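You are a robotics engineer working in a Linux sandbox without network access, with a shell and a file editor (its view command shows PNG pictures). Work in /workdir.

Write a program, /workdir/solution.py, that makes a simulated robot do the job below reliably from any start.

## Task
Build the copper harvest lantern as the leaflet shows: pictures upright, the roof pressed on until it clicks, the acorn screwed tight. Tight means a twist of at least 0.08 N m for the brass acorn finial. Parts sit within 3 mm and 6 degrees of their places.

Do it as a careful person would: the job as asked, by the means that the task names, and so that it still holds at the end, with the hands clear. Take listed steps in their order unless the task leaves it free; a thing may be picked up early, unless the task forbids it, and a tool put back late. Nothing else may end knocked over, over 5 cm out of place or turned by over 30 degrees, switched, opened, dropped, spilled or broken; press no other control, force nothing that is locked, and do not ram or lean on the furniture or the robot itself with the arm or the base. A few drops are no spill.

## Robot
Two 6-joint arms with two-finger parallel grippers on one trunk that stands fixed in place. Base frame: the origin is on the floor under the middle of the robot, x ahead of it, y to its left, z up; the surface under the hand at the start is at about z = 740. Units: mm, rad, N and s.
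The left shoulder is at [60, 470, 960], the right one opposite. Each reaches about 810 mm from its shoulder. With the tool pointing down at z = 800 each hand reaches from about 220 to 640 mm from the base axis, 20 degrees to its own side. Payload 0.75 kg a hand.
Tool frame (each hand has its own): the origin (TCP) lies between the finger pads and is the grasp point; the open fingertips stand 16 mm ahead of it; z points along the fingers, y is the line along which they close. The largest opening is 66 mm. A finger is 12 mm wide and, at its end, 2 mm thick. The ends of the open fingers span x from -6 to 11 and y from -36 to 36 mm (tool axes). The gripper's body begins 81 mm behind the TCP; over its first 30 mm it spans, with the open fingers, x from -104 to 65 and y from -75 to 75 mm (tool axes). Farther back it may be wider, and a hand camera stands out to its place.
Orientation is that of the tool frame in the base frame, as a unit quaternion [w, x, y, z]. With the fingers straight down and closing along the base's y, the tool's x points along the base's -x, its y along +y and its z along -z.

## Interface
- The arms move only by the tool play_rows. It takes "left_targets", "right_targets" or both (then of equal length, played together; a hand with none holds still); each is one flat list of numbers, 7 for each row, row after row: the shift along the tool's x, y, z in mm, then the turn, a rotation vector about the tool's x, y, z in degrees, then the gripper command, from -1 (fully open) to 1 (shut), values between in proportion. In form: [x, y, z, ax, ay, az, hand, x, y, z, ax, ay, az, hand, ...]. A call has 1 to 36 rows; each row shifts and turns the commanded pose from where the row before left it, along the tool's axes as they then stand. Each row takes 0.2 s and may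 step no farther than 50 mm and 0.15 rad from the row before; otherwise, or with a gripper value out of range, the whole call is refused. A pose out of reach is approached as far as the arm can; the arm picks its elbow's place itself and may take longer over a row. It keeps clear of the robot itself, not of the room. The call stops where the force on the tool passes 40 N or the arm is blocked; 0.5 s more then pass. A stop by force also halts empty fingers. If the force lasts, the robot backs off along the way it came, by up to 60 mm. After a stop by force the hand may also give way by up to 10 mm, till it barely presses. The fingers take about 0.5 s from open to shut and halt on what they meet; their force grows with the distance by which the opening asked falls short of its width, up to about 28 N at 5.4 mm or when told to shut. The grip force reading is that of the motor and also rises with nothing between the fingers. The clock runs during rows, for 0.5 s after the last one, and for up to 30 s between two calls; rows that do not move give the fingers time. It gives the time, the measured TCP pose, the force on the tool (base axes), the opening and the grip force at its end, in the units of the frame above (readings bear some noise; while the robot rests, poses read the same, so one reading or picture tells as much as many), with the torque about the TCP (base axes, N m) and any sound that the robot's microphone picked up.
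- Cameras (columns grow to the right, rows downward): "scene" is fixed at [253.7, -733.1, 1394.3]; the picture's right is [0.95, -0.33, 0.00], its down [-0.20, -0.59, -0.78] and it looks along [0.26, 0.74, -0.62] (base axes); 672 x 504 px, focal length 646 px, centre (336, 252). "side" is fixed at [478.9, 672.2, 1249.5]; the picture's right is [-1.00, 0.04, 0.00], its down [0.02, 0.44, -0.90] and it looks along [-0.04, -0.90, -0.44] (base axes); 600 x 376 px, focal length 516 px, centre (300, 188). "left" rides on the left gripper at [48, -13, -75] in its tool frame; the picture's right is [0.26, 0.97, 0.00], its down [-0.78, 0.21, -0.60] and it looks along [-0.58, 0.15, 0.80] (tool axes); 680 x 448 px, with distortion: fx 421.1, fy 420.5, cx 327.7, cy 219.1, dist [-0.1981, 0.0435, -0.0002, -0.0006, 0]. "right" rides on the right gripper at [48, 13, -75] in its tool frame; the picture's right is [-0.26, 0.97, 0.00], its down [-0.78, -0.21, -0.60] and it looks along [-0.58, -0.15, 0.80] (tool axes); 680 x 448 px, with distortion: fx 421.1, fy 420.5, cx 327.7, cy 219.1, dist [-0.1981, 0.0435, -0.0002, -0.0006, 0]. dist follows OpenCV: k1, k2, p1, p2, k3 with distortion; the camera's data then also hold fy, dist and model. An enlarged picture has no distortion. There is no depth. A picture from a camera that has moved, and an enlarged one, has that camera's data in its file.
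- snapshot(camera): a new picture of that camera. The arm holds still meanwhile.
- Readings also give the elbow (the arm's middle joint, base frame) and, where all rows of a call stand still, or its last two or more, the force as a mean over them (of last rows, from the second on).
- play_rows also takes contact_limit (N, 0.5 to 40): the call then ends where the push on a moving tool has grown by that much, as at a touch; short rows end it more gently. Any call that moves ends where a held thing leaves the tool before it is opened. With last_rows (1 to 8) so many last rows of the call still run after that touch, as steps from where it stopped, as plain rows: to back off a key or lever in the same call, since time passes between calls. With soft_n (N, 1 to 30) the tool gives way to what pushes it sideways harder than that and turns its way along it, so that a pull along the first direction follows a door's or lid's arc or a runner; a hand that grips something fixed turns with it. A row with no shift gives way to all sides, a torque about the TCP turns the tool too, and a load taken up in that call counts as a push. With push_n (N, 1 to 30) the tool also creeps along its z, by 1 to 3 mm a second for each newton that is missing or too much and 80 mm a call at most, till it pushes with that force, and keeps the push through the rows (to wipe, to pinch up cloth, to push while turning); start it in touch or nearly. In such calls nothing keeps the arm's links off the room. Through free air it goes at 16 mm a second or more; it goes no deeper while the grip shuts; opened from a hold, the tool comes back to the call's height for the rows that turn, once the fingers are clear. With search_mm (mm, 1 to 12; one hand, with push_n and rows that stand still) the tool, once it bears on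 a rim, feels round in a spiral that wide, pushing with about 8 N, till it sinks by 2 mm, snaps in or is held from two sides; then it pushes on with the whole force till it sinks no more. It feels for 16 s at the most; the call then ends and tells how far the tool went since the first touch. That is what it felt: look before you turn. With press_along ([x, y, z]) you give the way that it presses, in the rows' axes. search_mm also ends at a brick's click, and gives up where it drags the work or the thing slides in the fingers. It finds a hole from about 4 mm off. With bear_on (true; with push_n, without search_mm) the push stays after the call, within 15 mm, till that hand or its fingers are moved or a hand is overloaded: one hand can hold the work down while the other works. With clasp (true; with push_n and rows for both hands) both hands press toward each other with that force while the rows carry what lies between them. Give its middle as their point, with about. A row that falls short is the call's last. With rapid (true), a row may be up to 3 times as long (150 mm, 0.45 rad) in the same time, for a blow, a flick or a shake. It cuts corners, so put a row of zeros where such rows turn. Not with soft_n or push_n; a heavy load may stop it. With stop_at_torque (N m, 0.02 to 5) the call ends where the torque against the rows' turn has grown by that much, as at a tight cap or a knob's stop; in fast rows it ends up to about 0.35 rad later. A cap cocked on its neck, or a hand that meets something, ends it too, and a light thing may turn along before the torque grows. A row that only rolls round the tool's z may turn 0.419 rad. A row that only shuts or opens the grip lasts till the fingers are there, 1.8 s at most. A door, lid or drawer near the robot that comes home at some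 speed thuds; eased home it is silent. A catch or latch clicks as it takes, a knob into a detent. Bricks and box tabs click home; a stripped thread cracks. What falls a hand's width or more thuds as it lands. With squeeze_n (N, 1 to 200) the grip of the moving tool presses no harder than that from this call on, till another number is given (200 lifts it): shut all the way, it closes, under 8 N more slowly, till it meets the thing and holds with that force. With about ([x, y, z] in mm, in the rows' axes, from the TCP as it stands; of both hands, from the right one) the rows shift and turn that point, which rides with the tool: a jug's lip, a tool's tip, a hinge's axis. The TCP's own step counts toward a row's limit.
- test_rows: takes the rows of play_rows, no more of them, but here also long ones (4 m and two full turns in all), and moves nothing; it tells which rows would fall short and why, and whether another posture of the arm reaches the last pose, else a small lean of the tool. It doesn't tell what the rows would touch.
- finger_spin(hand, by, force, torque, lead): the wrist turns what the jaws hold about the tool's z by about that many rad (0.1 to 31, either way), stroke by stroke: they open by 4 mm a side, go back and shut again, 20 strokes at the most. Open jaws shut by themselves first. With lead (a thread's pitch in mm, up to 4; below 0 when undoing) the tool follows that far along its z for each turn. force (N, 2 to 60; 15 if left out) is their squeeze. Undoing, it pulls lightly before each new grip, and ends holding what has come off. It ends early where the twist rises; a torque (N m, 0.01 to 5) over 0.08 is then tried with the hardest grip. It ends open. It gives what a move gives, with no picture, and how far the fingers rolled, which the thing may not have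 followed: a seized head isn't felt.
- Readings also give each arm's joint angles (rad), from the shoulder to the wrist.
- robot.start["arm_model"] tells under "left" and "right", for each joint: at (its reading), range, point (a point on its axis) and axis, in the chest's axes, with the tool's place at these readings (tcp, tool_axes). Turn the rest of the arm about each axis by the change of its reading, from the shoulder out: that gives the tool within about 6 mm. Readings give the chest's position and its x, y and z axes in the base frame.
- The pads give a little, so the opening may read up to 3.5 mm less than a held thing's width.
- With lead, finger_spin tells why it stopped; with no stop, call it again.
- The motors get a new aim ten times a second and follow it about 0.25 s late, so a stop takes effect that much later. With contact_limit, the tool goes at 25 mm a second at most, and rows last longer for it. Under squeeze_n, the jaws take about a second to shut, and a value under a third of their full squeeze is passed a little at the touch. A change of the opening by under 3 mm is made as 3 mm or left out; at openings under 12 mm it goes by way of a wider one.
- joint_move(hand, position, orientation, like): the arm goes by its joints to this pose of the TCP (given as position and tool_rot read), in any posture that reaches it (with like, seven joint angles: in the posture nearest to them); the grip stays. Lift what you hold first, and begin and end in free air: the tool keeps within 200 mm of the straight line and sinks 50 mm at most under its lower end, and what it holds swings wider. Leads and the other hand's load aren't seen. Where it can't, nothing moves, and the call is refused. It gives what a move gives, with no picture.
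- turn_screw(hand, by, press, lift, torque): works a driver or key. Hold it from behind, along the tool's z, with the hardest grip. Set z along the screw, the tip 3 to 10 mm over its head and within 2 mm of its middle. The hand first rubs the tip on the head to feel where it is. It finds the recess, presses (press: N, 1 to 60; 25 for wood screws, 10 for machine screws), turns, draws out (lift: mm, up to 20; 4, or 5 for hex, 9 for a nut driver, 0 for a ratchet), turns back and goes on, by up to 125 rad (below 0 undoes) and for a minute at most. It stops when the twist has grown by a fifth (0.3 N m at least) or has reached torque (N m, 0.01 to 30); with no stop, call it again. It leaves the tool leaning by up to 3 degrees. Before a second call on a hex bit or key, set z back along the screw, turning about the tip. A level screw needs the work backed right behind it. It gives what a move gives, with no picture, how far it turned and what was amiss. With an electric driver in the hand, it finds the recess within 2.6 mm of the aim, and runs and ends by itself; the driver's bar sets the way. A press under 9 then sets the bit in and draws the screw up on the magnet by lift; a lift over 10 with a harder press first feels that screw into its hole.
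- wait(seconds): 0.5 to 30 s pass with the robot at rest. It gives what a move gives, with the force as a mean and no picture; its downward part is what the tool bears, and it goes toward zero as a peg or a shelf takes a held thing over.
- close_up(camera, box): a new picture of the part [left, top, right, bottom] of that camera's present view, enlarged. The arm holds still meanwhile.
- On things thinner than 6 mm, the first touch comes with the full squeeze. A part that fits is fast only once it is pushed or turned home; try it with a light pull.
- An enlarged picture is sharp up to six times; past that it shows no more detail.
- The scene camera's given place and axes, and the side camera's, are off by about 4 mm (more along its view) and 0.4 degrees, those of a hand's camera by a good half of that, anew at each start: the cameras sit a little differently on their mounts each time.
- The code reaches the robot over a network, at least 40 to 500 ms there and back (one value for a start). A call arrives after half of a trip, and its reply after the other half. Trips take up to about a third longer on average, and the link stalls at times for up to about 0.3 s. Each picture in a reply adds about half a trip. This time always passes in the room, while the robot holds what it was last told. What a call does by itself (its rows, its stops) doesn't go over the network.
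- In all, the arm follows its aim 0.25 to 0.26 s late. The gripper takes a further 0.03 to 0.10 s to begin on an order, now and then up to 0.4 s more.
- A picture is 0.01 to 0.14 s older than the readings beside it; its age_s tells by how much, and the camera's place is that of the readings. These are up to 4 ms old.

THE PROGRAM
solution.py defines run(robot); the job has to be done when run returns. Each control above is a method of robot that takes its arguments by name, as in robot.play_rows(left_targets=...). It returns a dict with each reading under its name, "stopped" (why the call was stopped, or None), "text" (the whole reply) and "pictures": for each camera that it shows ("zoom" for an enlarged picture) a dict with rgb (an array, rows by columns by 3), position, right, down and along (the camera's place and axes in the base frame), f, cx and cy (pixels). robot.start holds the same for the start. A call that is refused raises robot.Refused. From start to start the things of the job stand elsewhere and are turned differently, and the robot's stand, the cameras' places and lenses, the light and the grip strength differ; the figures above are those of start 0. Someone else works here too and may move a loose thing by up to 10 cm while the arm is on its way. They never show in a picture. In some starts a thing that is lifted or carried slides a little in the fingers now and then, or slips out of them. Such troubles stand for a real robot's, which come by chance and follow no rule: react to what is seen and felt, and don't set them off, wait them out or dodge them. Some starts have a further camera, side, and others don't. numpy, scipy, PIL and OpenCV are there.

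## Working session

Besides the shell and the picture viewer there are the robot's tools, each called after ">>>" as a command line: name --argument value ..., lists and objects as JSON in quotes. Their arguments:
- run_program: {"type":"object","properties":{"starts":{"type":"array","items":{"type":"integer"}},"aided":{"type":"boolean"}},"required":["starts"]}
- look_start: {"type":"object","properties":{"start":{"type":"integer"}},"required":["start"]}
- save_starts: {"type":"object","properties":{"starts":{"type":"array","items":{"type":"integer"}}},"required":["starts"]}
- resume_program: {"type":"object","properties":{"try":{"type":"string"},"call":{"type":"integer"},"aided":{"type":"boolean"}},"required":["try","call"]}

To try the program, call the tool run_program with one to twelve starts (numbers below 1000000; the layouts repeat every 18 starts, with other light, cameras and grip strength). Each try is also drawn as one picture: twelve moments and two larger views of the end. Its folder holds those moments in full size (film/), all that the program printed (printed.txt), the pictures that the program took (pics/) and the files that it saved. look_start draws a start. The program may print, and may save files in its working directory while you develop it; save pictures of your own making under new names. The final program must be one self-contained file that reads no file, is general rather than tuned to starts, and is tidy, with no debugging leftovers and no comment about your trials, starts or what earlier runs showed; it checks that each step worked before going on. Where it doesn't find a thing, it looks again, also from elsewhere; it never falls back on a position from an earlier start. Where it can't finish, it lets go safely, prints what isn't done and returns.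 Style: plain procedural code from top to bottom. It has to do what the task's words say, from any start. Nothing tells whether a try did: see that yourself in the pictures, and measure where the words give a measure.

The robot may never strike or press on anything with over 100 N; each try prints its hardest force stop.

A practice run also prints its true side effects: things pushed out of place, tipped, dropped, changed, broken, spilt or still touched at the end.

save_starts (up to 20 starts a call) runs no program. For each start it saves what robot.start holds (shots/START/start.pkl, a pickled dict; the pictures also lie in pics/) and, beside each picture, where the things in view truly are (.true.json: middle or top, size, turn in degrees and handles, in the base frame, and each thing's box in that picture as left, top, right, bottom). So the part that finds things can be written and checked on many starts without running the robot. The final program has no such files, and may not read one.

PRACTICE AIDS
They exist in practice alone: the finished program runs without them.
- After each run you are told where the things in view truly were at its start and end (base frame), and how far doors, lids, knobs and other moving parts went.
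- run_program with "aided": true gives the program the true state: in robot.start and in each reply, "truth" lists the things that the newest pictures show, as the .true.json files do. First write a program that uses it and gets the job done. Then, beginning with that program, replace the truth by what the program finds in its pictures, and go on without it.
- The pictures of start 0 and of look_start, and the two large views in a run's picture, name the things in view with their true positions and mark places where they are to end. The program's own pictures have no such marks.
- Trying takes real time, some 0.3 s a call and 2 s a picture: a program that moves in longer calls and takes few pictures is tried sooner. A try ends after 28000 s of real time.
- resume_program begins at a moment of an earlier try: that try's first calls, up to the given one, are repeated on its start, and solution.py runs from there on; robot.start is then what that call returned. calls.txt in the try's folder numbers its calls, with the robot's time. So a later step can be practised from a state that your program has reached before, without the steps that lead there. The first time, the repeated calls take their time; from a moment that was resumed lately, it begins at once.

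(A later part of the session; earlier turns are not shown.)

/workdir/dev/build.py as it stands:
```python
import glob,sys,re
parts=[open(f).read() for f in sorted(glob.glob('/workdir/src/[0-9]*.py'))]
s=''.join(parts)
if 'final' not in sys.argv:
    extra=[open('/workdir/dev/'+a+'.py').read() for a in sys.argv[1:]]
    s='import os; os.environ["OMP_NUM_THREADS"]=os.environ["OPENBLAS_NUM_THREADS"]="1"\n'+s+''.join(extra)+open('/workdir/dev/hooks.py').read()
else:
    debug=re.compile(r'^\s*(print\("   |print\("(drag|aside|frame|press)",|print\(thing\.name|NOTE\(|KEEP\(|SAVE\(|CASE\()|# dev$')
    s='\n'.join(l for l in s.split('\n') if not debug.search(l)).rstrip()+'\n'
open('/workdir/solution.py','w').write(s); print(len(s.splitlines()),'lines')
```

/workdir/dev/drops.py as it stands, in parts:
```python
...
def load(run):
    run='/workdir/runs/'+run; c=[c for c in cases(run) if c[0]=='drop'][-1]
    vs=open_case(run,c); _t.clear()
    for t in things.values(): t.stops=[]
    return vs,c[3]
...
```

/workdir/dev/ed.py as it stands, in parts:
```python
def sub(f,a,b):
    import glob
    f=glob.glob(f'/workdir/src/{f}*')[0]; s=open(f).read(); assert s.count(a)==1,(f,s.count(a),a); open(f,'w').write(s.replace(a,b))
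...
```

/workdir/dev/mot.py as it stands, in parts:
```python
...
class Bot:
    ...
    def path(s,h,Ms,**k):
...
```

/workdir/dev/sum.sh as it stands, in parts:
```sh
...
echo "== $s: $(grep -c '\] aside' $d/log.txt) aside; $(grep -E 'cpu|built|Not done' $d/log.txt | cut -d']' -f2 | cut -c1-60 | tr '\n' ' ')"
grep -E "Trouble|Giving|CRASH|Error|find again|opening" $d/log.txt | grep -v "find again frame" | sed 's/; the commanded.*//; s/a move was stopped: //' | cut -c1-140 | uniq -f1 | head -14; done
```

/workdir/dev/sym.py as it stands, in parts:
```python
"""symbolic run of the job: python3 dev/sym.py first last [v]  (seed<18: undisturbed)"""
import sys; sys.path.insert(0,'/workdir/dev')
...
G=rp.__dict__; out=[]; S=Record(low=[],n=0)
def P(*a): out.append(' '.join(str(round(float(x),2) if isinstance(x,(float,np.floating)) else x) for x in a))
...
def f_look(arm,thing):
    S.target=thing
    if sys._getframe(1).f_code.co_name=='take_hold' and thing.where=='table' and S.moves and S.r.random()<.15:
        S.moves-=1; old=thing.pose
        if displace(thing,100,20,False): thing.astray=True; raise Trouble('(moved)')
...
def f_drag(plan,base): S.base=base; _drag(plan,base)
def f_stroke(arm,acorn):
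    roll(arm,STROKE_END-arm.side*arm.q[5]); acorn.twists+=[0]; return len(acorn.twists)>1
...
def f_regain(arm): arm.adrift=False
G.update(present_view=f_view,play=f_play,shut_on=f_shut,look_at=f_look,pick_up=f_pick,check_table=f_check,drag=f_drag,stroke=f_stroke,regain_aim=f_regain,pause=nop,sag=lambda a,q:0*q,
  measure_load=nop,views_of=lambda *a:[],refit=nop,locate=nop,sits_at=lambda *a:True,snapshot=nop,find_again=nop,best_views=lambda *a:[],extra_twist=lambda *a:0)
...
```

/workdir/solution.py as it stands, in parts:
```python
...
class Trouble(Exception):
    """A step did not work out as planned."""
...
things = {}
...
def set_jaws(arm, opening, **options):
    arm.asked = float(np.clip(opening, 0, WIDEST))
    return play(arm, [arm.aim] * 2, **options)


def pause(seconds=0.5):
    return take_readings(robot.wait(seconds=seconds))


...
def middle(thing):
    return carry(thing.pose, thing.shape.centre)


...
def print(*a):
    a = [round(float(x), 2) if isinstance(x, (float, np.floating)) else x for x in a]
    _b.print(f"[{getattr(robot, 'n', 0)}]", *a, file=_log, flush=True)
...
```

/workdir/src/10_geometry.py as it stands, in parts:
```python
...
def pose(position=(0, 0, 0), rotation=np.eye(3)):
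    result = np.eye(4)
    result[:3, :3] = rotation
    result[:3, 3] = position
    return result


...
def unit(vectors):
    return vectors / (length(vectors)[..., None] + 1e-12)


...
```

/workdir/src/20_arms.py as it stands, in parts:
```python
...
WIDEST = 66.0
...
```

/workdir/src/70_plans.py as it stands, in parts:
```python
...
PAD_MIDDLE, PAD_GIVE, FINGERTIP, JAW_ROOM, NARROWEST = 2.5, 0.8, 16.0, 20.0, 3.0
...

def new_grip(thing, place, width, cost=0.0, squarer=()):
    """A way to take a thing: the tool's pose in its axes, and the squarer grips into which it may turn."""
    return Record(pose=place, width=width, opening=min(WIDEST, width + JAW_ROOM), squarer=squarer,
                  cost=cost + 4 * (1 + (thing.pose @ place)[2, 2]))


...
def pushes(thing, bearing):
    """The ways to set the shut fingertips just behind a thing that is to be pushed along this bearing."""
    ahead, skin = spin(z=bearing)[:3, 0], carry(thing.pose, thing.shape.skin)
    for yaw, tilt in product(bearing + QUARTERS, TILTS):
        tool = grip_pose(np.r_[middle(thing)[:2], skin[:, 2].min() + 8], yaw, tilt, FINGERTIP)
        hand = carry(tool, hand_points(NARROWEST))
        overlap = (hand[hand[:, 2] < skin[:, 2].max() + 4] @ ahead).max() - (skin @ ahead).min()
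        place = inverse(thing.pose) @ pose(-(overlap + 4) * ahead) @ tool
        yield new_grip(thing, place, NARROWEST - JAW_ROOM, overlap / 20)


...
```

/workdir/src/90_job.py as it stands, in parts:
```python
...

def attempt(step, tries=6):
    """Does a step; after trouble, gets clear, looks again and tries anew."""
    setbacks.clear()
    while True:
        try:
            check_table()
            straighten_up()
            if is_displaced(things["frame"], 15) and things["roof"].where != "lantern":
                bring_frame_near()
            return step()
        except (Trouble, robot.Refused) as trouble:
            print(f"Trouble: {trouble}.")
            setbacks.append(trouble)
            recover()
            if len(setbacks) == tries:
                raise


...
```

View /tmp/m.png

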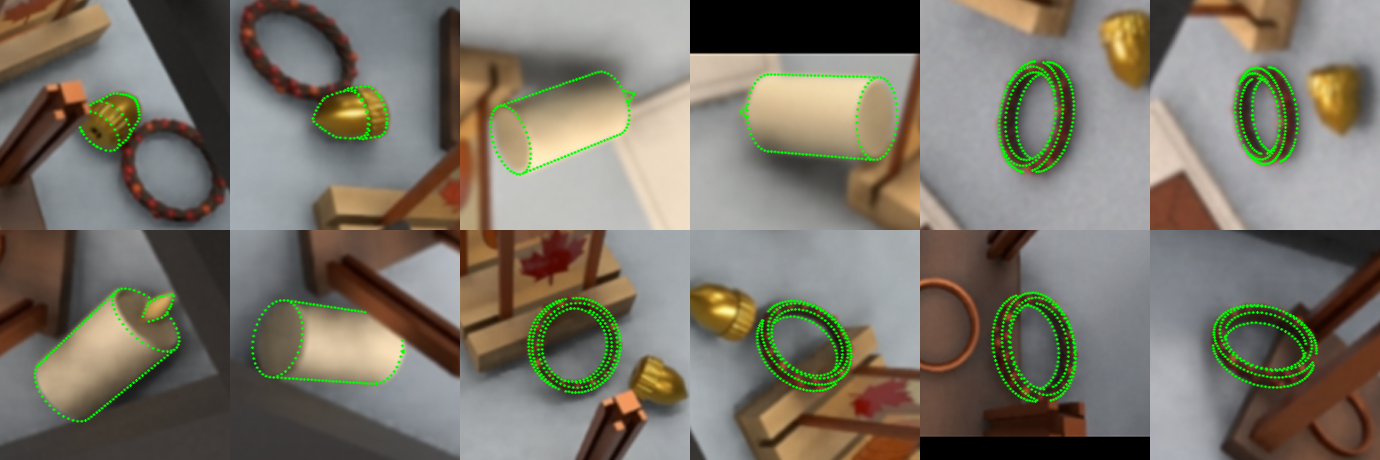

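```bash
cd /workdir; cat dev/ed.py; python3 - <<'EOF'
import sys; sys.path.insert(0,'dev')
from ed import *
sub('70','''def new_grip(thing, place, width, cost=0.0, squarer=()):
    """A way to take a thing: the tool's pose in its axes, and the squarer grips into which it may turn."""
    return Record(pose=place, width=width, opening=min(WIDEST, width + JAW_ROOM), squarer=squarer,''','''def new_grip(thing, place, width, cost=0.0, squarer=(), room=JAW_ROOM):
    """A way to take a thing: the tool's pose in its axes, and the squarer grips into which it may turn."""
    return Record(pose=place, width=width, opening=min(WIDEST, width + room), squarer=squarer,''')
sub('70','new_grip(thing, place, NARROWEST - JAW_ROOM, overlap / 20)','new_grip(thing, place, NARROWEST, overlap / 20, room=0.0)')
sub('90','def attempt(step, tries=6):','def attempt(step, tries=8):')
s=open('dev/sym.py').read()
s=s.replace("co_name=='take_hold'","co_name=='reach_for'")
s=s.replace("def f_stroke(","""def f_shove(plan):
    _shove(plan); t=plan.thing; P('SHOVE',t.name); t.pose=pose(plan.shifts[0]-4*unit(plan.shifts[0]))@t.pose
_shove=shove; G['shove']=f_shove
def f_stroke(""")
s=s.replace("G.update(present_view","G.update(learn_colours=nop,own_colour=lambda *a:0,present_view")
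open('dev/sym.py','w').write(s)
EOF
(python3 dev/sym.py 0 17 > /tmp/s0.txt 2>&1 &) ; timeout 560 python3 dev/sym.py 18 53 > /tmp/s1.txt 2>&1; cut -c1-220 /tmp/s0.txt /tmp/s1.txt
```

```text
def sub(f,a,b):
    import glob
    f=glob.glob(f'/workdir/src/{f}*')[0]; s=open(f).read(); assert s.count(a)==1,(f,s.count(a),a); open(f,'w').write(s.replace(a,b))
def func(f,name,new):
    """replace top-level function"""
    import glob,re
    f=glob.glob(f'/workdir/src/{f}*')[0]; s=open(f).read()
    m=re.search(rf'^def {name}\(.*?(?=^\S|\Z)',s[:],re.S|re.M)
    # body ends at the next top-level statement
    start=m.start(); rest=s[start:]; lines=rest.split('\n'); k=1
    while k<len(lines) and (not lines[k] or lines[k][0] in ' )'): k+=1
    end=start+len('\n'.join(lines[:k]))+(1 if k<len(lines) else 0)
    open(f,'w').write(s[:start]+(new.strip('\n')+'\n\n\n' if new.strip() else '')+s[end:])
0 0 ok   23s [290. -30.] aside 2 
1 1 ok   23s [300. -20.] aside 2 
2 2 ok   28s [280. -40.] aside 3 
3 3 ok   17s [280. -30.] aside 1 
4 4 ok   24s [280. -30.] aside 3 
5 5 ok   27s [290. -20.] aside 3 
6 6 ok   25s [280. -30.] aside 3 
7 7 ok   23s [280. -10.] aside 2 
8 8 ok   22s [290. -20.] aside 3 
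9 9 ok   40s [280. -90.] aside 4  lower_to<set_in<set_pane_in:frame
10 10 ok   31s [280. -30.] aside 3 
11 11 ok   34s [280. -30.] aside 3 
12 12 ok   18s [290. 200.] aside 1 
13 13 ok   24s [280. -30.] aside 2 
14 14 ok   19s [290. -30.] aside 1 
15 15 ok   20s [280. -30.] aside 1 
16 16 ok   30s [370. -90.] aside 3 
17 17 ok   24s [290. -30.] aside 2 
18 0 ok   32s [290. -30.] aside 2 
19 1 ok   31s [300. -20.] aside 3 
20 2 ok   30s [280. -40.] aside 3 
21 3 ok   22s [280. -30.] aside 1 
22 4 ok   33s [280. -30.] aside 3 
23 5 ok   37s [290. -20.] aside 5 
24 6 ok   35s [280. -30.] aside 3 
25 7 ok   35s [280. -10.] aside 4 
26 8 ok   34s [290. -20.] aside 5 
27 9 ok   64s [280. -90.] aside 7  lower_to<set_in<set_pane_in:frame
28 10 ok   37s [280. -30.] aside 5  Trouble: no hand can move the candle. travel<reach_for<take_hold:second narrow pane travel<reach_for<take_hold:first wide pane reach_for<take_hold<pick_up:first wide pane reach_for<tak
29 11 ok   39s [280. -30.] aside 4 
30 12 ok   23s [290. 200.] aside 1 
31 13 ok   29s [280. -30.] aside 4 
32 14 ok   21s [290. -30.] aside 1 
33 15 ok   26s [280. -30.] aside 2 
34 16 ok   24s [390. -90.] aside 2 
```

```bash
cd /workdir; pkill -f sym.py; cat dev/hooks.py dev/keep.py | head -90; grep -hE -B3 "stopped: .*(left|slip)|has left the" runs/03[2-5]_start*/log.txt runs/034_start*/printed.txt 2>/dev/null| cut -c1-170 | head -70
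```

```text
# ---------------------------------------------------------------- development only
import pickle as _pickle, time as _time, traceback as _tb
class _Tape:
    def __init__(s, r): s.r = r; s.start = r.start; s.Refused = r.Refused; s.f = open('tape.pkl', 'wb'); s.n = 0; s.put('start', {}, r.start)
    def put(s, name, kw, reply):
        reply = dict(reply)
        if 'pictures' in reply:
            reply['pictures'] = {k: {**p, 'rgb': None} for k, p in reply['pictures'].items()}
        reply.pop('truth', None); _pickle.dump((name, {k: (len(v) if k.endswith('targets') else v) for k, v in kw.items()}, reply), s.f); s.f.flush()
    def __getattr__(s, name):
        def call(**kw):
            s.n += 1
            try: reply = getattr(s.r, name)(**kw)
            except s.Refused as e: s.put(name, kw, {'refused': str(e)}); raise
            s.put(name, kw, reply); return reply
        return call
_run = run
import builtins as _b
_log = open('log.txt', 'a') if not os.environ.get('NOLOG') else None
def print(*a):
    a = [round(float(x), 2) if isinstance(x, (float, np.floating)) else x for x in a]
    _b.print(f"[{getattr(robot, 'n', 0)}]", *a, file=_log, flush=True)
def run(r):
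    np.set_printoptions(precision=2, suppress=True, linewidth=200)
    cv2.setNumThreads(1); t = _time.process_time()
    try: _run(r if type(r).__name__ == 'Replay' else _Tape(r))
    except Exception as e: print(_tb.format_exc()); _b.print('CRASH', repr(e)[:150])
    print('cpu', round(_time.process_time() - t))
def save_state(path=None):
    import copy
    keep = [(c, c.wide) for c in cameras.values()]; shapes = [(t, t.shape) for t in things.values()]
    for c, w in keep: c.wide = Record(camera=c, given=w.given, focal=w.focal, centre=w.centre, size=w.size)
    for t, _ in shapes: t.shape = None
    _pickle.dump((arms, cameras, things), open(path or f'state_{robot.n:03d}.pkl', 'wb'))
    for c, w in keep: c.wide = w
    for t, s in shapes: t.shape = s
def load_state(r, run, n):
    global robot
    import glob
    robot = r
    for table, saved in zip((arms, cameras, things), _pickle.load(open(glob.glob(f'/workdir/runs/{run}*/state_{n:03d}.pkl')[0], 'rb'))):
        table.clear(); table.update(saved)
    for t in things.values(): t.shape = SHAPES[t.kind]; t.stops = getattr(t, "stops", [])
_make_view = make_view
def make_view(name, picture):
    v = _make_view(name, picture); v.n = getattr(robot, 'n', 0); return v
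def KEEP(views):
    ims=[]
    for v in views:
        im=(v.rgb-12).clip(0,255).astype(np.uint8).copy()
        for t in things.values():
            o=outline(v,t)
            for u,k in zip(pixels(v,carry(t.pose,o.points)),o.outer): cv2.circle(im,tuple(np.round(u*8).astype(int)),9,(0,255,0) if k else (0,255,255),-1,cv2.LINE_AA,3)
        s=min(480/im.shape[1],400/im.shape[0]); im=cv2.resize(im,None,fx=s,fy=s,interpolation=cv2.INTER_AREA)
        ims.append(np.pad(im,((0,400-im.shape[0]),(0,480-im.shape[1]),(0,0))))
    if ims: cv2.imwrite(f"fit_{robot.n:03d}.jpg",np.hstack(ims)[...,::-1])
DEG = np.array([1, 1, 1, 57.3, 57.3, 57.3])
def TILT(T): return int(round(np.degrees(np.arccos(np.clip(-T[2,2],-1,1)))))
_notes=[]
def NOTE(s): _notes.append(s)
def NOTES(): s=' | '.join(_notes); _notes.clear(); return s
def SAVE(k): print('STEP',k,STEPS[k][0]); save_state()
def CASE(kind, views, *names):
    save_state(f'state_{robot.n:03d}.pkl'); open('cases.txt','a').write(repr((kind, robot.n, [v.n for v in views], names))+'\n')
[483]    look acorn [ 0.96 -2.58  0.37  0.   -0.    3.88] 0.81 0.83 4 0.54 1.80 | 0.72 1.14 | 0.77 0.90
[490]    look acorn [-0.19 -0.21  0.19  0.   -0.01  0.39] 0.85 0.91 4 0.86 0.96
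[494]    took 25.6 [ 1.25 -0.24  1.77  0.02  0.16  0.11]
[496] Trouble: a move was stopped: stopped in row 5 (left hand): the held thing left the tool; the commanded pose is now the measured one.
--
[101]    look candle [ 0.06  0.02 -0.16 -0.01 -0.01 -3.88] 0.89 0.78 4 0.78 0.98
[108]    look candle [ 0.09  0.03 -0.03  0.01 -0.01  0.98] 0.91 0.77 4 0.77 0.96
[111]    took 38.5 [-0.1   0.51 -0.08 -0.04 -0.15 -0.18]
[113] Trouble: a move was stopped: stopped in row 5 (left hand): the held thing left the tool; the commanded pose is now the measured one.
--
[633]    look acorn [-0.2  -0.36  0.92  0.91 -0.01  0.11] 0.89 0.74 3 0.71 1.01
[642]    look acorn [-0.03  0.16 -0.18 -1.31 -0.01 -0.16] 0.87 0.71 2 0.69 1.07
[651]    took 25.7 [ 0.41 -0.1   0.16  0.06  0.17  0.42] 
[652] Trouble: a move was stopped: stopped in row 6 (left hand): the held thing left the tool; the commanded pose is now the measured one.
--
[670]    look acorn [-0.3  -0.51  3.21 -0.39 -0.01 -0.05] 0.79 0.83 1 0.81 1.03
[674]    look acorn [ 0.12  0.18  0.29  0.21 -0.01  0.02] 0.75 0.83 1 0.83 1.00
[677]    took 25.6 [ 0.76  0.01  0.36  0.07 -0.04 -0.18] 
[678] Trouble: a move was stopped: stopped in row 6 (right hand): the held thing left the tool; the commanded pose is now the measured one.
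--
[835]    look acorn [-0.29  0.02  0.05  0.    0.01 -0.06] 0.85 0.81 3 0.80 0.80
[841]    look acorn [0.23 0.14 0.21 0.01 0.   5.15] 0.86 0.72 3 0.70 1.18 | 0.76 0.77
[846]    took 25.8 [-0.31  0.44  2.12 -0.07  0.16 -0.09] 
[847] Trouble: a move was stopped: stopped in row 6 (left hand): the held thing left the tool; the commanded pose is now the measured one.
--
[962]    look acorn [ 0.63 -0.44  0.13  0.01  0.    4.65] 0.79 0.7 3 0.71 0.94
[970]    look acorn [-0.15  0.32  0.12  0.   -0.01  4.63] 0.84 0.8 3 0.79 0.92
[976]    took 25.9 [ 1.35  0.44  1.08 -0.12  0.23  0.03] 
[977] Trouble: a move was stopped: stopped in row 6 (left hand): the held thing left the tool; the commanded pose is now the measured one.
--
[1130]    look acorn [0.16 0.43 0.1  0.01 0.   1.36] 0.83 0.69 3 0.75 0.78
[1135]    look acorn [-0.07 -0.44  0.16  0.01  0.   -1.88] 0.83 0.78 3 0.79 0.88
[1139]    took 25.8 [ 0.13 -0.82  0.38  0.15  0.11  0.3 ] 
[1140] Trouble: a move was stopped: stopped in row 6 (left hand): the held thing left the tool; the commanded pose is now the measured one.
--
Trouble: a move was stopped: stopped in row 15 (right hand): the held thing left the tool; the commanded pose is now the measured one.
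--
Trouble: the roof is not where it was.
Trouble: a move was stopped: stopped in row 22 (left hand): the held thing left the tool; the commanded pose is now the measured one.
Trouble: a move was stopped: stopped in row 6 (left hand): the held thing left the tool; the commanded pose is now the measured one.
```

```bash
cd /workdir; cat > dev/x_slip.py <<'EOF'


# dev: lets chosen parts fall once on their way to the lantern, to exercise the recovery
_dice = np.random.default_rng(int(os.getcwd().split("start")[-1]) + SEED)
_to_drop = {k for k in ("candle", "ring", "acorn") if _dice.random() < 0.75} | {k for k in EXTRA if _dice.random() < 0.3}
_follow = follow
def follow(arm, path, free=True, **options):
    import sys
    if (arm.load is not None and arm.load.kind in _to_drop and sys._getframe(1).f_code.co_name == "travel"
            and sys._getframe(2).f_code.co_name == "bring_over_seat"):
        _to_drop.discard(arm.load.kind)
        _follow(arm, path[:max(1, int(len(path) * _dice.random() ** 0.7))], free=False)
        print("DROP", arm.load.name, middle(arm.load), "frame", things["frame"].pose[:2, 3])
        load, arm.load = arm.load, None
        set_jaws(arm, WIDEST); pause(1); set_jaws(arm, 0); pause(1)
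        arm.load = load
        raise Trouble("staged slip")
    return _follow(arm, path, free, **options)
EOF
echo 'SEED, EXTRA = 0, ()' > dev/x_seed.py; sed -i '1i\\n' dev/x_seed.py; python3 dev/build.py keep x_seed x_slip; python3 -c "import ast;ast.parse(open('/workdir/solution.py').read())"
```

```text
2534 lines
```

>>> run_program --starts '[0,1,2,3,4,5,6,7,8,10,11,14]'

```text
start 0: the program ran to its end; ended at 3363 s after 1604 calls; force stops 0; side effects: hl finial on the floor; picture: runs/037_start0/film.png
truly, at the start (base frame, mm): copper lantern frame middle [433.0, -64.0, 804.0], turned -108.0 degrees; slim flameless candle middle [303.0, -191.0, 787.0], turned 74.0 degrees; red berry ring middle [483.0, 68.0, 746.0], turned 41.0 degrees; wide pumpkin pane middle [543.0, -274.0, 803.0], turned -110.0 degrees; wide pumpkin pane middle [471.0, -248.0, 803.0], turned -110.0 degrees; narrow leaf pane middle [507.0, -261.0, 803.0], turned -110.0 degrees; narrow leaf pane middle [436.0, -234.0, 803.0], turned -110.0 degrees; copper lantern roof middle [625.0, 83.0, 772.0], turned -98.0 degrees; brass acorn finial middle [638.0, -207.0, 752.0], turned 47.0 degrees; pane holder middle [491.0, -255.0, 752.0], turned -110.0 degrees
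truly, at the end (base frame, mm): copper lantern frame middle [306.0, -35.0, 804.0], turned -109.0 degrees; slim flameless candle middle [306.0, -35.0, 803.0], turned -174.0 degrees; red berry ring middle [306.0, -35.0, 768.0], turned -149.0 degrees; wide pumpkin pane middle [272.0, -23.0, 811.0], turned 71.0 degrees; wide pumpkin pane middle [339.0, -47.0, 811.0], turned -109.0 degrees; narrow leaf pane middle [290.0, -81.0, 811.0], turned -19.0 degrees; narrow leaf pane middle [322.0, 10.0, 811.0], turned 161.0 degrees; copper lantern roof middle [306.0, -35.0, 894.0], turned -108.0 degrees; brass acorn finial middle [37.0, -432.0, 18.0], turned -178.0 degrees

start 1: the program ran to its end; ended at 530 s after 223 calls; force stops 0; side effects: none; picture: runs/037_start1/film.png
truly, at the start (base frame, mm): copper lantern frame middle [458.0, 52.0, 804.0], turned -42.0 degrees; slim flameless candle middle [276.0, 93.0, 787.0], turned -42.0 degrees; red berry ring middle [551.0, 213.0, 746.0], turned 6.0 degrees; wide pumpkin pane middle [588.0, -102.0, 803.0], turned -81.0 degrees; wide pumpkin pane middle [513.0, -113.0, 803.0], turned -81.0 degrees; narrow leaf pane middle [550.0, -107.0, 803.0], turned -81.0 degrees; narrow leaf pane middle [475.0, -119.0, 803.0], turned -81.0 degrees; copper lantern roof middle [536.0, 405.0, 772.0], turned -162.0 degrees; brass acorn finial middle [579.0, 22.0, 752.0], turned 39.0 degrees
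truly, at the end (base frame, mm): copper lantern frame middle [299.0, -29.0, 804.0], turned -44.0 degrees; slim flameless candle middle [197.0, -92.0, 760.0], turned -18.0 degrees; red berry ring middle [551.0, 213.0, 746.0], turned 6.0 degrees; wide pumpkin pane middle [588.0, -102.0, 803.0], turned -81.0 degrees; wide pumpkin pane middle [513.0, -113.0, 803.0], turned -81.0 degrees; narrow leaf pane middle [550.0, -107.0, 803.0], turned -81.0 degrees; narrow leaf pane middle [475.0, -119.0, 803.0], turned -81.0 degrees; copper lantern roof middle [536.0, 405.0, 772.0], turned -162.0 degrees; brass acorn finial middle [579.0, 22.0, 752.0], turned 39.0 degrees

start 2: the program ran to its end; ended at 2027 s after 1031 calls; force stops 0; side effects: none; picture: runs/037_start2/film.png
truly, at the start (base frame, mm): copper lantern frame middle [476.0, 32.0, 804.0], turned 67.0 degrees; slim flameless candle middle [333.0, 217.0, 787.0], turned -83.0 degrees; red berry ring middle [333.0, -15.0, 746.0], turned -74.0 degrees; wide pumpkin pane middle [471.0, -141.0, 803.0], turned -97.0 degrees; wide pumpkin pane middle [396.0, -133.0, 803.0], turned -97.0 degrees; narrow leaf pane middle [433.0, -137.0, 803.0], turned -97.0 degrees; narrow leaf pane middle [358.0, -128.0, 803.0], turned -97.0 degrees; copper lantern roof middle [485.0, 267.0, 772.0], turned 151.0 degrees; brass acorn finial middle [574.0, -119.0, 752.0], turned 55.0 degrees; pane holder middle [417.0, -135.0, 752.0], turned -97.0 degrees
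truly, at the end (base frame, mm): copper lantern frame middle [274.0, -10.0, 804.0], turned 62.0 degrees; slim flameless candle middle [274.0, -9.0, 803.0], turned -15.0 degrees; red berry ring middle [274.0, -10.0, 768.0], turned -168.0 degrees; wide pumpkin pane middle [242.0, 7.0, 811.0], turned 62.0 degrees; wide pumpkin pane middle [305.0, -27.0, 811.0], turned -118.0 degrees; narrow leaf pane middle [251.0, -52.0, 811.0], turned -28.0 degrees; narrow leaf pane middle [296.0, 32.0, 811.0], turned 152.0 degrees; copper lantern roof middle [274.0, -10.0, 894.0], turned 62.0 degrees; brass acorn finial middle [274.0, -10.0, 936.0], turned -50.0 degrees

start 3: the program ran to its end; ended at 1766 s after 1027 calls; force stops 0; side effects: none; picture: runs/037_start3/film.png
truly, at the start (base frame, mm): copper lantern frame middle [329.0, 78.0, 804.0], turned 114.0 degrees; slim flameless candle middle [545.0, -132.0, 787.0], turned 30.0 degrees; red berry ring middle [403.0, -146.0, 746.0], turned -143.0 degrees; wide pumpkin pane middle [606.0, -299.0, 803.0], turned -99.0 degrees; wide pumpkin pane middle [531.0, -288.0, 803.0], turned -99.0 degrees; narrow leaf pane middle [568.0, -293.0, 803.0], turned -99.0 degrees; narrow leaf pane middle [493.0, -282.0, 803.0], turned -99.0 degrees; copper lantern roof middle [556.0, 107.0, 772.0], turned -75.0 degrees; brass acorn finial middle [464.0, -45.0, 752.0], turned -86.0 degrees
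truly, at the end (base frame, mm): copper lantern frame middle [286.0, -28.0, 804.0], turned 112.0 degrees; slim flameless candle middle [286.0, -28.0, 803.0], turned -90.0 degrees; red berry ring middle [286.0, -30.0, 768.0], turned 6.0 degrees; wide pumpkin pane middle [253.0, -42.0, 811.0], turned -68.0 degrees; wide pumpkin pane middle [319.0, -15.0, 811.0], turned -68.0 degrees; narrow leaf pane middle [303.0, -73.0, 811.0], turned 22.0 degrees; narrow leaf pane middle [268.0, 16.0, 811.0], turned -158.0 degrees; copper lantern roof middle [286.0, -28.0, 894.0], turned -68.0 degrees; brass acorn finial middle [286.0, -28.0, 936.0], turned -155.0 degrees

start 4: the program ran to its end; ended at 1828 s after 1058 calls; force stops 0; side effects: none; picture: runs/037_start4/film.png
truly, at the start (base frame, mm): copper lantern frame middle [586.0, -120.0, 804.0], turned 34.0 degrees; slim flameless candle middle [446.0, -115.0, 787.0], turned -41.0 degrees; red berry ring middle [356.0, 189.0, 746.0], turned -36.0 degrees; wide pumpkin pane middle [579.0, -284.0, 803.0], turned -74.0 degrees; wide pumpkin pane middle [506.0, -304.0, 803.0], turned -74.0 degrees; narrow leaf pane middle [542.0, -294.0, 803.0], turned -74.0 degrees; narrow leaf pane middle [469.0, -315.0, 803.0], turned -74.0 degrees; copper lantern roof middle [541.0, 175.0, 772.0], turned 152.0 degrees; brass acorn finial middle [418.0, 7.0, 752.0], turned -177.0 degrees; pane holder middle [526.0, -299.0, 752.0], turned -74.0 degrees
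truly, at the end (base frame, mm): copper lantern frame middle [286.0, -40.0, 804.0], turned 9.0 degrees; slim flameless candle middle [286.0, -40.0, 803.0], turned -63.0 degrees; red berry ring middle [286.0, -39.0, 768.0], turned -25.0 degrees; wide pumpkin pane middle [291.0, -75.0, 811.0], turned 9.0 degrees; wide pumpkin pane middle [280.0, -4.0, 811.0], turned 9.0 degrees; narrow leaf pane middle [238.0, -48.0, 811.0], turned -81.0 degrees; narrow leaf pane middle [333.0, -32.0, 811.0], turned -81.0 degrees; copper lantern roof middle [286.0, -40.0, 894.0], turned -171.0 degrees; brass acorn finial middle [286.0, -40.0, 936.0], turned 126.0 degrees

start 5: the program ran to its end; ended at 1988 s after 989 calls; force stops 0; side effects: none; picture: runs/037_start5/film.png
truly, at the start (base frame, mm): copper lantern frame middle [407.0, 41.0, 804.0], turned -132.0 degrees; slim flameless candle middle [601.0, -100.0, 787.0], turned 83.0 degrees; red berry ring middle [374.0, 259.0, 746.0], turned -169.0 degrees; wide pumpkin pane middle [448.0, -189.0, 803.0], turned -115.0 degrees; wide pumpkin pane middle [379.0, -157.0, 803.0], turned -115.0 degrees; narrow leaf pane middle [413.0, -173.0, 803.0], turned -115.0 degrees; narrow leaf pane middle [344.0, -141.0, 803.0], turned -115.0 degrees; copper lantern roof middle [608.0, 277.0, 772.0], turned 67.0 degrees; brass acorn finial middle [576.0, 42.0, 752.0], turned -139.0 degrees; pane holder middle [398.0, -166.0, 752.0], turned -115.0 degrees
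truly, at the end (base frame, mm): copper lantern frame middle [296.0, -7.0, 804.0], turned -153.0 degrees; slim flameless candle middle [296.0, -6.0, 803.0], turned 33.0 degrees; red berry ring middle [295.0, -6.0, 768.0], turned 154.0 degrees; wide pumpkin pane middle [313.0, -39.0, 811.0], turned -153.0 degrees; wide pumpkin pane middle [280.0, 25.0, 811.0], turned -153.0 degrees; narrow leaf pane middle [253.0, -29.0, 811.0], turned -63.0 degrees; narrow leaf pane middle [339.0, 14.0, 811.0], turned 117.0 degrees; copper lantern roof middle [296.0, -7.0, 894.0], turned 26.0 degrees; brass acorn finial middle [296.0, -7.0, 936.0], turned 37.0 degrees

start 6: the program ran to its end; ended at 2328 s after 1175 calls; force stops 0; side effects: none; picture: runs/037_start6/film.png
truly, at the start (base frame, mm): copper lantern frame middle [501.0, 47.0, 804.0], turned -84.0 degrees; slim flameless candle middle [566.0, -207.0, 787.0], turned 51.0 degrees; red berry ring middle [495.0, 190.0, 746.0], turned -21.0 degrees; wide pumpkin pane middle [457.0, -183.0, 803.0], turned -77.0 degrees; wide pumpkin pane middle [383.0, -200.0, 803.0], turned -77.0 degrees; narrow leaf pane middle [420.0, -192.0, 803.0], turned -77.0 degrees; narrow leaf pane middle [346.0, -209.0, 803.0], turned -77.0 degrees; copper lantern roof middle [360.0, 67.0, 772.0], turned 82.0 degrees; brass acorn finial middle [430.0, -75.0, 752.0], turned -124.0 degrees; pane holder middle [403.0, -196.0, 752.0], turned -77.0 degrees
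truly, at the end (base frame, mm): copper lantern frame middle [287.0, -29.0, 804.0], turned -91.0 degrees; slim flameless candle middle [288.0, -28.0, 803.0], turned -174.0 degrees; red berry ring middle [288.0, -29.0, 768.0], turned -142.0 degrees; wide pumpkin pane middle [251.0, -28.0, 811.0], turned 89.0 degrees; wide pumpkin pane middle [323.0, -30.0, 811.0], turned -91.0 degrees; narrow leaf pane middle [286.0, -77.0, 811.0], turned -1.0 degrees; narrow leaf pane middle [289.0, 19.0, 811.0], turned 179.0 degrees; copper lantern roof middle [287.0, -29.0, 894.0], turned -91.0 degrees; brass acorn finial middle [287.0, -29.0, 936.0], turned 29.0 degrees

start 7: the program ran to its end; ended at 1469 s after 897 calls; force stops 0; side effects: none; picture: runs/037_start7/film.png
truly, at the start (base frame, mm): copper lantern frame middle [331.0, 145.0, 804.0], turned 14.0 degrees; slim flameless candle middle [593.0, 433.0, 787.0], turned 77.0 degrees; red berry ring middle [382.0, 301.0, 746.0], turned -141.0 degrees; wide pumpkin pane middle [531.0, -104.0, 803.0], turned -124.0 degrees; wide pumpkin pane middle [468.0, -61.0, 803.0], turned -124.0 degrees; narrow leaf pane middle [499.0, -82.0, 803.0], turned -124.0 degrees; narrow leaf pane middle [437.0, -39.0, 803.0], turned -124.0 degrees; copper lantern roof middle [554.0, 260.0, 772.0], turned -117.0 degrees; brass acorn finial middle [597.0, 118.0, 752.0], turned -15.0 degrees; pane holder middle [485.0, -73.0, 752.0], turned -124.0 degrees
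truly, at the end (base frame, mm): copper lantern frame middle [290.0, -12.0, 804.0], turned 1.0 degrees; slim flameless candle middle [290.0, -13.0, 803.0], turned 41.0 degrees; red berry ring middle [289.0, -13.0, 768.0], turned -79.0 degrees; wide pumpkin pane middle [290.0, 23.0, 811.0], turned -179.0 degrees; wide pumpkin pane middle [291.0, -49.0, 811.0], turned -179.0 degrees; narrow leaf pane middle [242.0, -14.0, 811.0], turned -89.0 degrees; narrow leaf pane middle [338.0, -11.0, 811.0], turned -89.0 degrees; copper lantern roof middle [290.0, -12.0, 894.0], turned 1.0 degrees; brass acorn finial middle [290.0, -12.0, 936.0], turned -78.0 degrees

start 8: the program ran to its end; ended at 1145 s after 719 calls; force stops 0; side effects: none; picture: runs/037_start8/film.png
truly, at the start (base frame, mm): copper lantern frame middle [641.0, 336.0, 804.0], turned 30.0 degrees; slim flameless candle middle [640.0, -31.0, 787.0], turned 99.0 degrees; red berry ring middle [454.0, 206.0, 746.0], turned -143.0 degrees; wide pumpkin pane middle [533.0, -150.0, 803.0], turned -92.0 degrees; wide pumpkin pane middle [457.0, -148.0, 803.0], turned -92.0 degrees; narrow leaf pane middle [495.0, -149.0, 803.0], turned -92.0 degrees; narrow leaf pane middle [419.0, -147.0, 803.0], turned -92.0 degrees; copper lantern roof middle [382.0, 51.0, 772.0], turned -4.0 degrees; brass acorn finial middle [371.0, 248.0, 752.0], turned 92.0 degrees
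truly, at the end (base frame, mm): copper lantern frame middle [302.0, -18.0, 804.0], turned 32.0 degrees; slim flameless candle middle [302.0, -17.0, 803.0], turned 126.0 degrees; red berry ring middle [302.0, -17.0, 768.0], turned 154.0 degrees; wide pumpkin pane middle [283.0, 13.0, 811.0], turned -148.0 degrees; wide pumpkin pane middle [322.0, -47.0, 811.0], turned 32.0 degrees; narrow leaf pane middle [343.0, 8.0, 811.0], turned 122.0 degrees; copper lantern roof middle [302.0, -18.0, 894.0], turned -148.0 degrees; brass acorn finial middle [204.0, 100.0, 758.0], turned -13.0 degrees

start 10: the program ran to its end; ended at 1532 s after 869 calls; force stops 0; side effects: none; picture: runs/037_start10/film.png
truly, at the start (base frame, mm): copper lantern frame middle [550.0, -1.0, 804.0], turned -77.0 degrees; slim flameless candle middle [424.0, 32.0, 787.0], turned 144.0 degrees; red berry ring middle [435.0, 136.0, 746.0], turned -27.0 degrees; wide pumpkin pane middle [481.0, -189.0, 803.0], turned -75.0 degrees; wide pumpkin pane middle [407.0, -209.0, 803.0], turned -75.0 degrees; narrow leaf pane middle [444.0, -199.0, 803.0], turned -75.0 degrees; narrow leaf pane middle [371.0, -219.0, 803.0], turned -75.0 degrees; copper lantern roof middle [504.0, 331.0, 772.0], turned -144.0 degrees; brass acorn finial middle [358.0, -66.0, 752.0], turned -127.0 degrees; pane holder middle [428.0, -203.0, 752.0], turned -75.0 degrees
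truly, at the end (base frame, mm): copper lantern frame middle [290.0, -30.0, 804.0], turned -94.0 degrees; slim flameless candle middle [290.0, -30.0, 803.0], turned 49.0 degrees; red berry ring middle [290.0, -31.0, 768.0], turned 169.0 degrees; wide pumpkin pane middle [254.0, -27.0, 811.0], turned 86.0 degrees; wide pumpkin pane middle [326.0, -33.0, 811.0], turned -94.0 degrees; narrow leaf pane middle [287.0, -78.0, 811.0], turned -4.0 degrees; narrow leaf pane middle [293.0, 18.0, 811.0], turned -4.0 degrees; copper lantern roof middle [290.0, -30.0, 894.0], turned 86.0 degrees; brass acorn finial middle [290.0, -30.0, 936.0], turned -102.0 degrees

start 11: the program ran to its end; ended at 1990 s after 1130 calls; force stops 0; side effects: none; picture: runs/037_start11/film.png
truly, at the start (base frame, mm): copper lantern frame middle [417.0, 94.0, 804.0], turned -7.0 degrees; slim flameless candle middle [439.0, 196.0, 787.0], turned -61.0 degrees; red berry ring middle [552.0, 71.0, 746.0], turned 139.0 degrees; wide pumpkin pane middle [563.0, -113.0, 803.0], turned -93.0 degrees; wide pumpkin pane middle [487.0, -109.0, 803.0], turned -93.0 degrees; narrow leaf pane middle [525.0, -111.0, 803.0], turned -93.0 degrees; narrow leaf pane middle [449.0, -106.0, 803.0], turned -93.0 degrees; copper lantern roof middle [615.0, 299.0, 772.0], turned -79.0 degrees; brass acorn finial middle [306.0, 149.0, 752.0], turned 177.0 degrees; pane holder middle [508.0, -110.0, 752.0], turned -93.0 degrees
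truly, at the end (base frame, mm): copper lantern frame middle [291.0, -24.0, 804.0], turned -10.0 degrees; slim flameless candle middle [291.0, -25.0, 803.0], turned 144.0 degrees; red berry ring middle [292.0, -25.0, 768.0], turned -172.0 degrees; wide pumpkin pane middle [284.0, -60.0, 811.0], turned 170.0 degrees; wide pumpkin pane middle [297.0, 11.0, 811.0], turned 170.0 degrees; narrow leaf pane middle [244.0, -16.0, 811.0], turned 80.0 degrees; narrow leaf pane middle [338.0, -33.0, 811.0], turned 80.0 degrees; copper lantern roof middle [291.0, -24.0, 894.0], turned 170.0 degrees; brass acorn finial middle [291.0, -24.0, 936.0], turned 24.0 degrees

start 14: the program ran to its end; ended at 2150 s after 1091 calls; force stops 0; side effects: none; picture: runs/037_start14/film.png
truly, at the start (base frame, mm): copper lantern frame middle [313.0, -72.0, 804.0], turned 141.0 degrees; slim flameless candle middle [633.0, 304.0, 787.0], turned -134.0 degrees; red berry ring middle [492.0, 293.0, 746.0], turned 152.0 degrees; wide pumpkin pane middle [558.0, -236.0, 803.0], turned -119.0 degrees; wide pumpkin pane middle [492.0, -200.0, 803.0], turned -119.0 degrees; narrow leaf pane middle [525.0, -218.0, 803.0], turned -119.0 degrees; narrow leaf pane middle [458.0, -181.0, 803.0], turned -119.0 degrees; copper lantern roof middle [514.0, 91.0, 772.0], turned -142.0 degrees; brass acorn finial middle [407.0, 154.0, 752.0], turned -147.0 degrees
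truly, at the end (base frame, mm): copper lantern frame middle [296.0, -36.0, 804.0], turned 141.0 degrees; slim flameless candle middle [297.0, -36.0, 803.0], turned -158.0 degrees; red berry ring middle [297.0, -36.0, 768.0], turned 76.0 degrees; wide pumpkin pane middle [274.0, -64.0, 811.0], turned 141.0 degrees; wide pumpkin pane middle [319.0, -8.0, 811.0], turned 141.0 degrees; narrow leaf pane middle [259.0, -6.0, 811.0], turned -129.0 degrees; narrow leaf pane middle [334.0, -65.0, 811.0], turned -129.0 degrees; copper lantern roof middle [296.0, -36.0, 894.0], turned 141.0 degrees; brass acorn finial middle [304.0, 55.0, 759.0], turned 159.0 degrees
```

```bash
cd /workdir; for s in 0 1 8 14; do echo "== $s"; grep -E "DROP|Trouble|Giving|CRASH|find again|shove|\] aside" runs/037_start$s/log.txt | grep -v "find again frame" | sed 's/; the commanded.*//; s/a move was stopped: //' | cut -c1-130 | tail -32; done
```

```text
== 0
[887] Trouble: the acorn is not to be found.
[920]    find again acorn 0.35 [ 733.79 -231.16  782.54] askew
[948]    find again acorn 0.35 [ 743.71 -236.46  781.  ] askew
[976]    find again acorn 0.3 [ 200.61 -376.45  754.31] table
[1006]    find again acorn 0.32 [ 735.69 -258.52  787.58] askew
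[1006] Trouble: the acorn is not to be found.
[1039]    find again acorn 0.35 [ 733.11 -232.04  782.1 ] askew
[1067]    find again acorn 0.35 [ 721.35 -239.55  795.79] askew
[1095]    find again acorn 0.28 [ 202.9  -369.99  754.31] table
[1125]    find again acorn 0.33 [ 729.67 -237.73  793.01] askew
[1125] Trouble: the acorn is not to be found.
[1158]    find again acorn 0.37 [ 746.27 -247.42  774.41] askew
[1186]    find again acorn 0.35 [ 739.55 -240.05  781.4 ] askew
[1214]    find again acorn 0.31 [ 203.09 -363.62  739.98] table
[1244]    find again acorn 0.36 [ 725.93 -251.56  795.89] askew
[1244] Trouble: the acorn is not to be found.
[1277]    find again acorn 0.37 [ 733.5  -231.77  782.69] askew
[1305]    find again acorn 0.33 [ 726.86 -244.16  790.83] askew
[1333]    find again acorn 0.45 [ 185.72 -294.04  754.29] table
[1363]    find again acorn 0.32 [ 745.64 -236.15  779.4 ] askew
[1363] Trouble: the acorn is not to be found.
[1396]    find again acorn 0.37 [ 733.57 -231.55  782.24] askew
[1424]    find again acorn 0.36 [ 724.25 -252.33  798.39] askew
[1452]    find again acorn 0.27 [ 184.99 -295.13  754.29] table
[1482]    find again acorn 0.33 [ 750.68 -233.91  767.96] askew
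[1482] Trouble: the acorn is not to be found.
[1515]    find again acorn 0.36 [ 733.34 -231.55  782.08] askew
[1543]    find again acorn 0.35 [ 742.24 -246.09  774.11] askew
[1571]    find again acorn 0.35 [ 738.79 -240.17  782.12] askew
[1601]    find again acorn 0.34 [ 720.42 -261.16  792.65] askew
[1601] Trouble: the acorn is not to be found.
[1604] Giving up: the acorn is not to be found.
== 1
[39] Trouble: the frame is not where it was.
[148] DROP candle [297.94 -20.57 941.46] frame [295.84 -28.74]
[152] Trouble: staged slip.
[190]    find again candle 0.56 [ 185.08 -116.38  760.  ] table
[190] Trouble: no hand can move the candle.
[195] Trouble: no hand can move the candle.
[200] Trouble: no hand can move the candle.
[205] Trouble: no hand can move the candle.
[210] Trouble: no hand can move the candle.
[215] Trouble: no hand can move the candle.
[220] Trouble: no hand can move the candle.
[223] Giving up: no hand can move the candle.
== 8
[34] aside roof left 0 0 [410. 430. 740.] 8.21
[90] aside candle right 44 44 [ 590. -320.  740.] 10.2
[139] DROP candle [333.24 -68.67 959.94] frame [297.01 -16.7 ]
[143] Trouble: staged slip.
[180]    find again candle 0.79 [345.11 -95.47 759.93] table
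[180] Trouble: no hand can move the candle.
[185] aside candle right 0 0 [ 389.32 -354.77  760.  ] 6.96
[220] aside candle right 40 50 [ 470. -350.  740.] 5.35
[641] Trouble: no hand can move the acorn.
[646] Trouble: no hand can move the acorn.
[651] Trouble: no hand can move the acorn.
[656] Trouble: no hand can move the acorn.
[661] aside acorn left 55 44 [200. 100. 740.] 31.51
[697] Trouble: no hand can move the acorn.
[705] Trouble: no hand can move the acorn.
[710] Trouble: no hand can move the acorn.
[715] Trouble: no hand can move the acorn.
[718] Giving up: no hand can move the acorn.
== 14
[165] Trouble: the candle does not go in.
[170] aside candle left 10 10 [320. 160. 740.] 2.78
[272] DROP ring [313.71  -7.49 896.47] frame [289.59 -32.36]
[276] Trouble: staged slip.
[314]    find again ring 0.92 [370.27  46.77 739.91] table
[643] Trouble: stopped in row 7 (left hand): the held thing left the tool
[681]    find again roof 0.99 [399.72  68.77 740.17] table
[756] aside acorn left 40 57 [410. 160. 740.] 11.7
[807] DROP acorn [ 311.09   62.83 1009.68] frame [290.38 -31.81]
[811] Trouble: staged slip.
[849]    find again acorn 0.69 [307.69  66.56 754.34] table
[849] aside acorn left 30 30 [324.4  236.42 754.3 ] 9.2
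[853] Trouble: the acorn is not where it was.
[888]    find again acorn 0.7 [308.04  67.12 754.46] table
[888] aside acorn left 30 30 [324.4  236.42 754.3 ] 9.49
[892] Trouble: the acorn is not where it was.
[927]    find again acorn 0.7 [307.69  66.89 754.49] table
[927] aside acorn left 30 30 [324.4  236.42 754.3 ] 9.69
[931] Trouble: the acorn is not where it was.
[966]    find again acorn 0.67 [307.59  66.9  754.33] table
[966] aside acorn left 44 44 [478.5  174.72 754.3 ] 8.74
[970] Trouble: the acorn is not where it was.
[1005]    find again acorn 0.63 [308.09  66.97 754.32] table
[1005] aside acorn left 40 40 [324.4  236.42 754.3 ] 10.86
[1009] Trouble: the acorn is not where it was.
[1044]    find again acorn 0.71 [307.89  66.8  754.33] table
[1044] aside acorn left 40 40 [324.4  236.42 754.3 ] 11.26
[1048] Trouble: the acorn is not where it was.
[1083]    find again acorn 0.69 [307.62  67.   754.33] table
[1083] aside acorn left 40 40 [324.4  236.42 754.3 ] 12.12
[1087] Trouble: the acorn is not where it was.
[1090] Giving up: the acorn is not where it was.
```

```bash
cd /workdir; sed -n '/^\[6[23][0-9]\]/,$p' runs/037_start8/log.txt | cut -c1-170 | head -50; ls runs/037_start8/state_6* runs/037_start8/film; cat dev/pics.py
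```

```text
[623]    seated roof [ 0.12  0.38  0.55  0.13  0.03 -0.1 ] 0.85 0.56 0.85 1.01
[623] press right []
[628]    look roof [-0.35  0.61  1.19  0.29 -0.04 -0.12] 0.79 0.82 3 0.82 1.05
[631]    push 10 [-3.34  0.44  0.41 -0.23 -1.47  0.1 ] [ 2.7  4.1 13.2] []
[632]    push 17 [-4.09  0.44  0.9  -0.13 -2.16  0.04] [-0.2  0.9 19.1] []
[633]    push 24 [-3.45  0.64  1.61 -0.01 -2.4  -0.05] [-2.7 -2.6 26. ] ['heard: snap']
[639]    look roof [-0.21 -0.92 -1.22  0.01 -0.02 -0.06] 0.85 0.83 3 0.82 1.05
[639] STEP 10 screw the acorn on tight
[641]    table: frame 94 0.85 | holde 104 0.81 | acorn 81 0.89
[641] Trouble: no hand can move the acorn.
[646]    table: frame 93 0.85 | holde 103 0.81 | acorn 81 0.88
[646] Trouble: no hand can move the acorn.
[651]    table: frame 94 0.85 | holde 103 0.80 | acorn 81 0.89
[651] Trouble: no hand can move the acorn.
[656]    table: frame 92 0.85 | holde 103 0.80 | acorn 81 0.88
[656] Trouble: no hand can move the acorn.
[661]    table: frame 93 0.86 | holde 103 0.79 | acorn 81 0.89
[661] aside acorn left 55 44 [200. 100. 740.] 31.51
[666]    look acorn [ 0.05  0.31  0.5   0.6  -0.02  0.07] 0.86 0.69 4 0.70 0.92
[674]    look acorn [-0.06  0.01  0.07 -0.55 -0.02 -0.06] 0.84 0.75 4 0.74 1.00
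[680]    took 26.0 [-0.14  0.13 -0.16 -0.   -0.07 -0.06] [28.7 26.5]
[682]    anew 44 [200. 100. 740.] 31.51
[687]    load [-0.82  1.36  0.9  -0.12  1.74  0.05] 0.6 scene 0.60 left 0.52 0.68 0.88
[690]    set down [ 0.17  1.51  2.35  0.31 -0.45  0.1 ]
[697]    look acorn [ 0.66 -3.81  0.03  0.    0.   -0.21] 0.78 0.77 1 0.40 6.18 | 0.77 0.93
[697] Trouble: no hand can move the acorn.
[705]    table: frame 68 0.89 | holde 154 0.88 | acorn 15 0.73
[705] Trouble: no hand can move the acorn.
[710]    table: frame 68 0.89 | holde 154 0.85 | acorn 15 0.71
[710] Trouble: no hand can move the acorn.
[715]    table: frame 68 0.89 | holde 154 0.85 | acorn 15 0.73
[715] Trouble: no hand can move the acorn.
[718] Giving up: no hand can move the acorn.
[719] Not done: screw the acorn on tight.
[719] cpu 149
runs/037_start8/state_603.pkl
runs/037_start8/state_611.pkl
runs/037_start8/state_628.pkl
runs/037_start8/state_639.pkl
runs/037_start8/state_666.pkl
runs/037_start8/state_674.pkl
runs/037_start8/state_687.pkl
runs/037_start8/state_697.pkl

runs/037_start8/film:
00_0s.png
01_55s.png
02_117s.png
03_201s.png
04_316s.png
05_472s.png
06_605s.png
07_726s.png
08_823s.png
09_1004s.png
10_1086s.png
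11_1145s.png
"""python3 dev/pics.py RUNDIR cols width name...  -> /tmp/m.png"""
import sys,cv2,glob
sys.path.insert(0,'/workdir/dev'); from mont import montage
d=glob.glob(f'/workdir/runs/{sys.argv[1]}*')[0]; ims=[]
for n in sys.argv[4:]:
    f=glob.glob(f'{d}/pics/{int(n):03d}_*.png')[0]; im=cv2.imread(f)
    w=int(sys.argv[3]); s=min(w/im.shape[1],0.8*w/im.shape[0]); im=cv2.resize(im,None,fx=s,fy=s,interpolation=cv2.INTER_AREA)
    im=cv2.copyMakeBorder(im,0,0,0,w-im.shape[1],0); cv2.putText(im,f.split('/')[-1][:-4],(4,16),0,.5,(0,255,255),1); ims.append(im)
montage(ims,int(sys.argv[2]),rgb=False)
```

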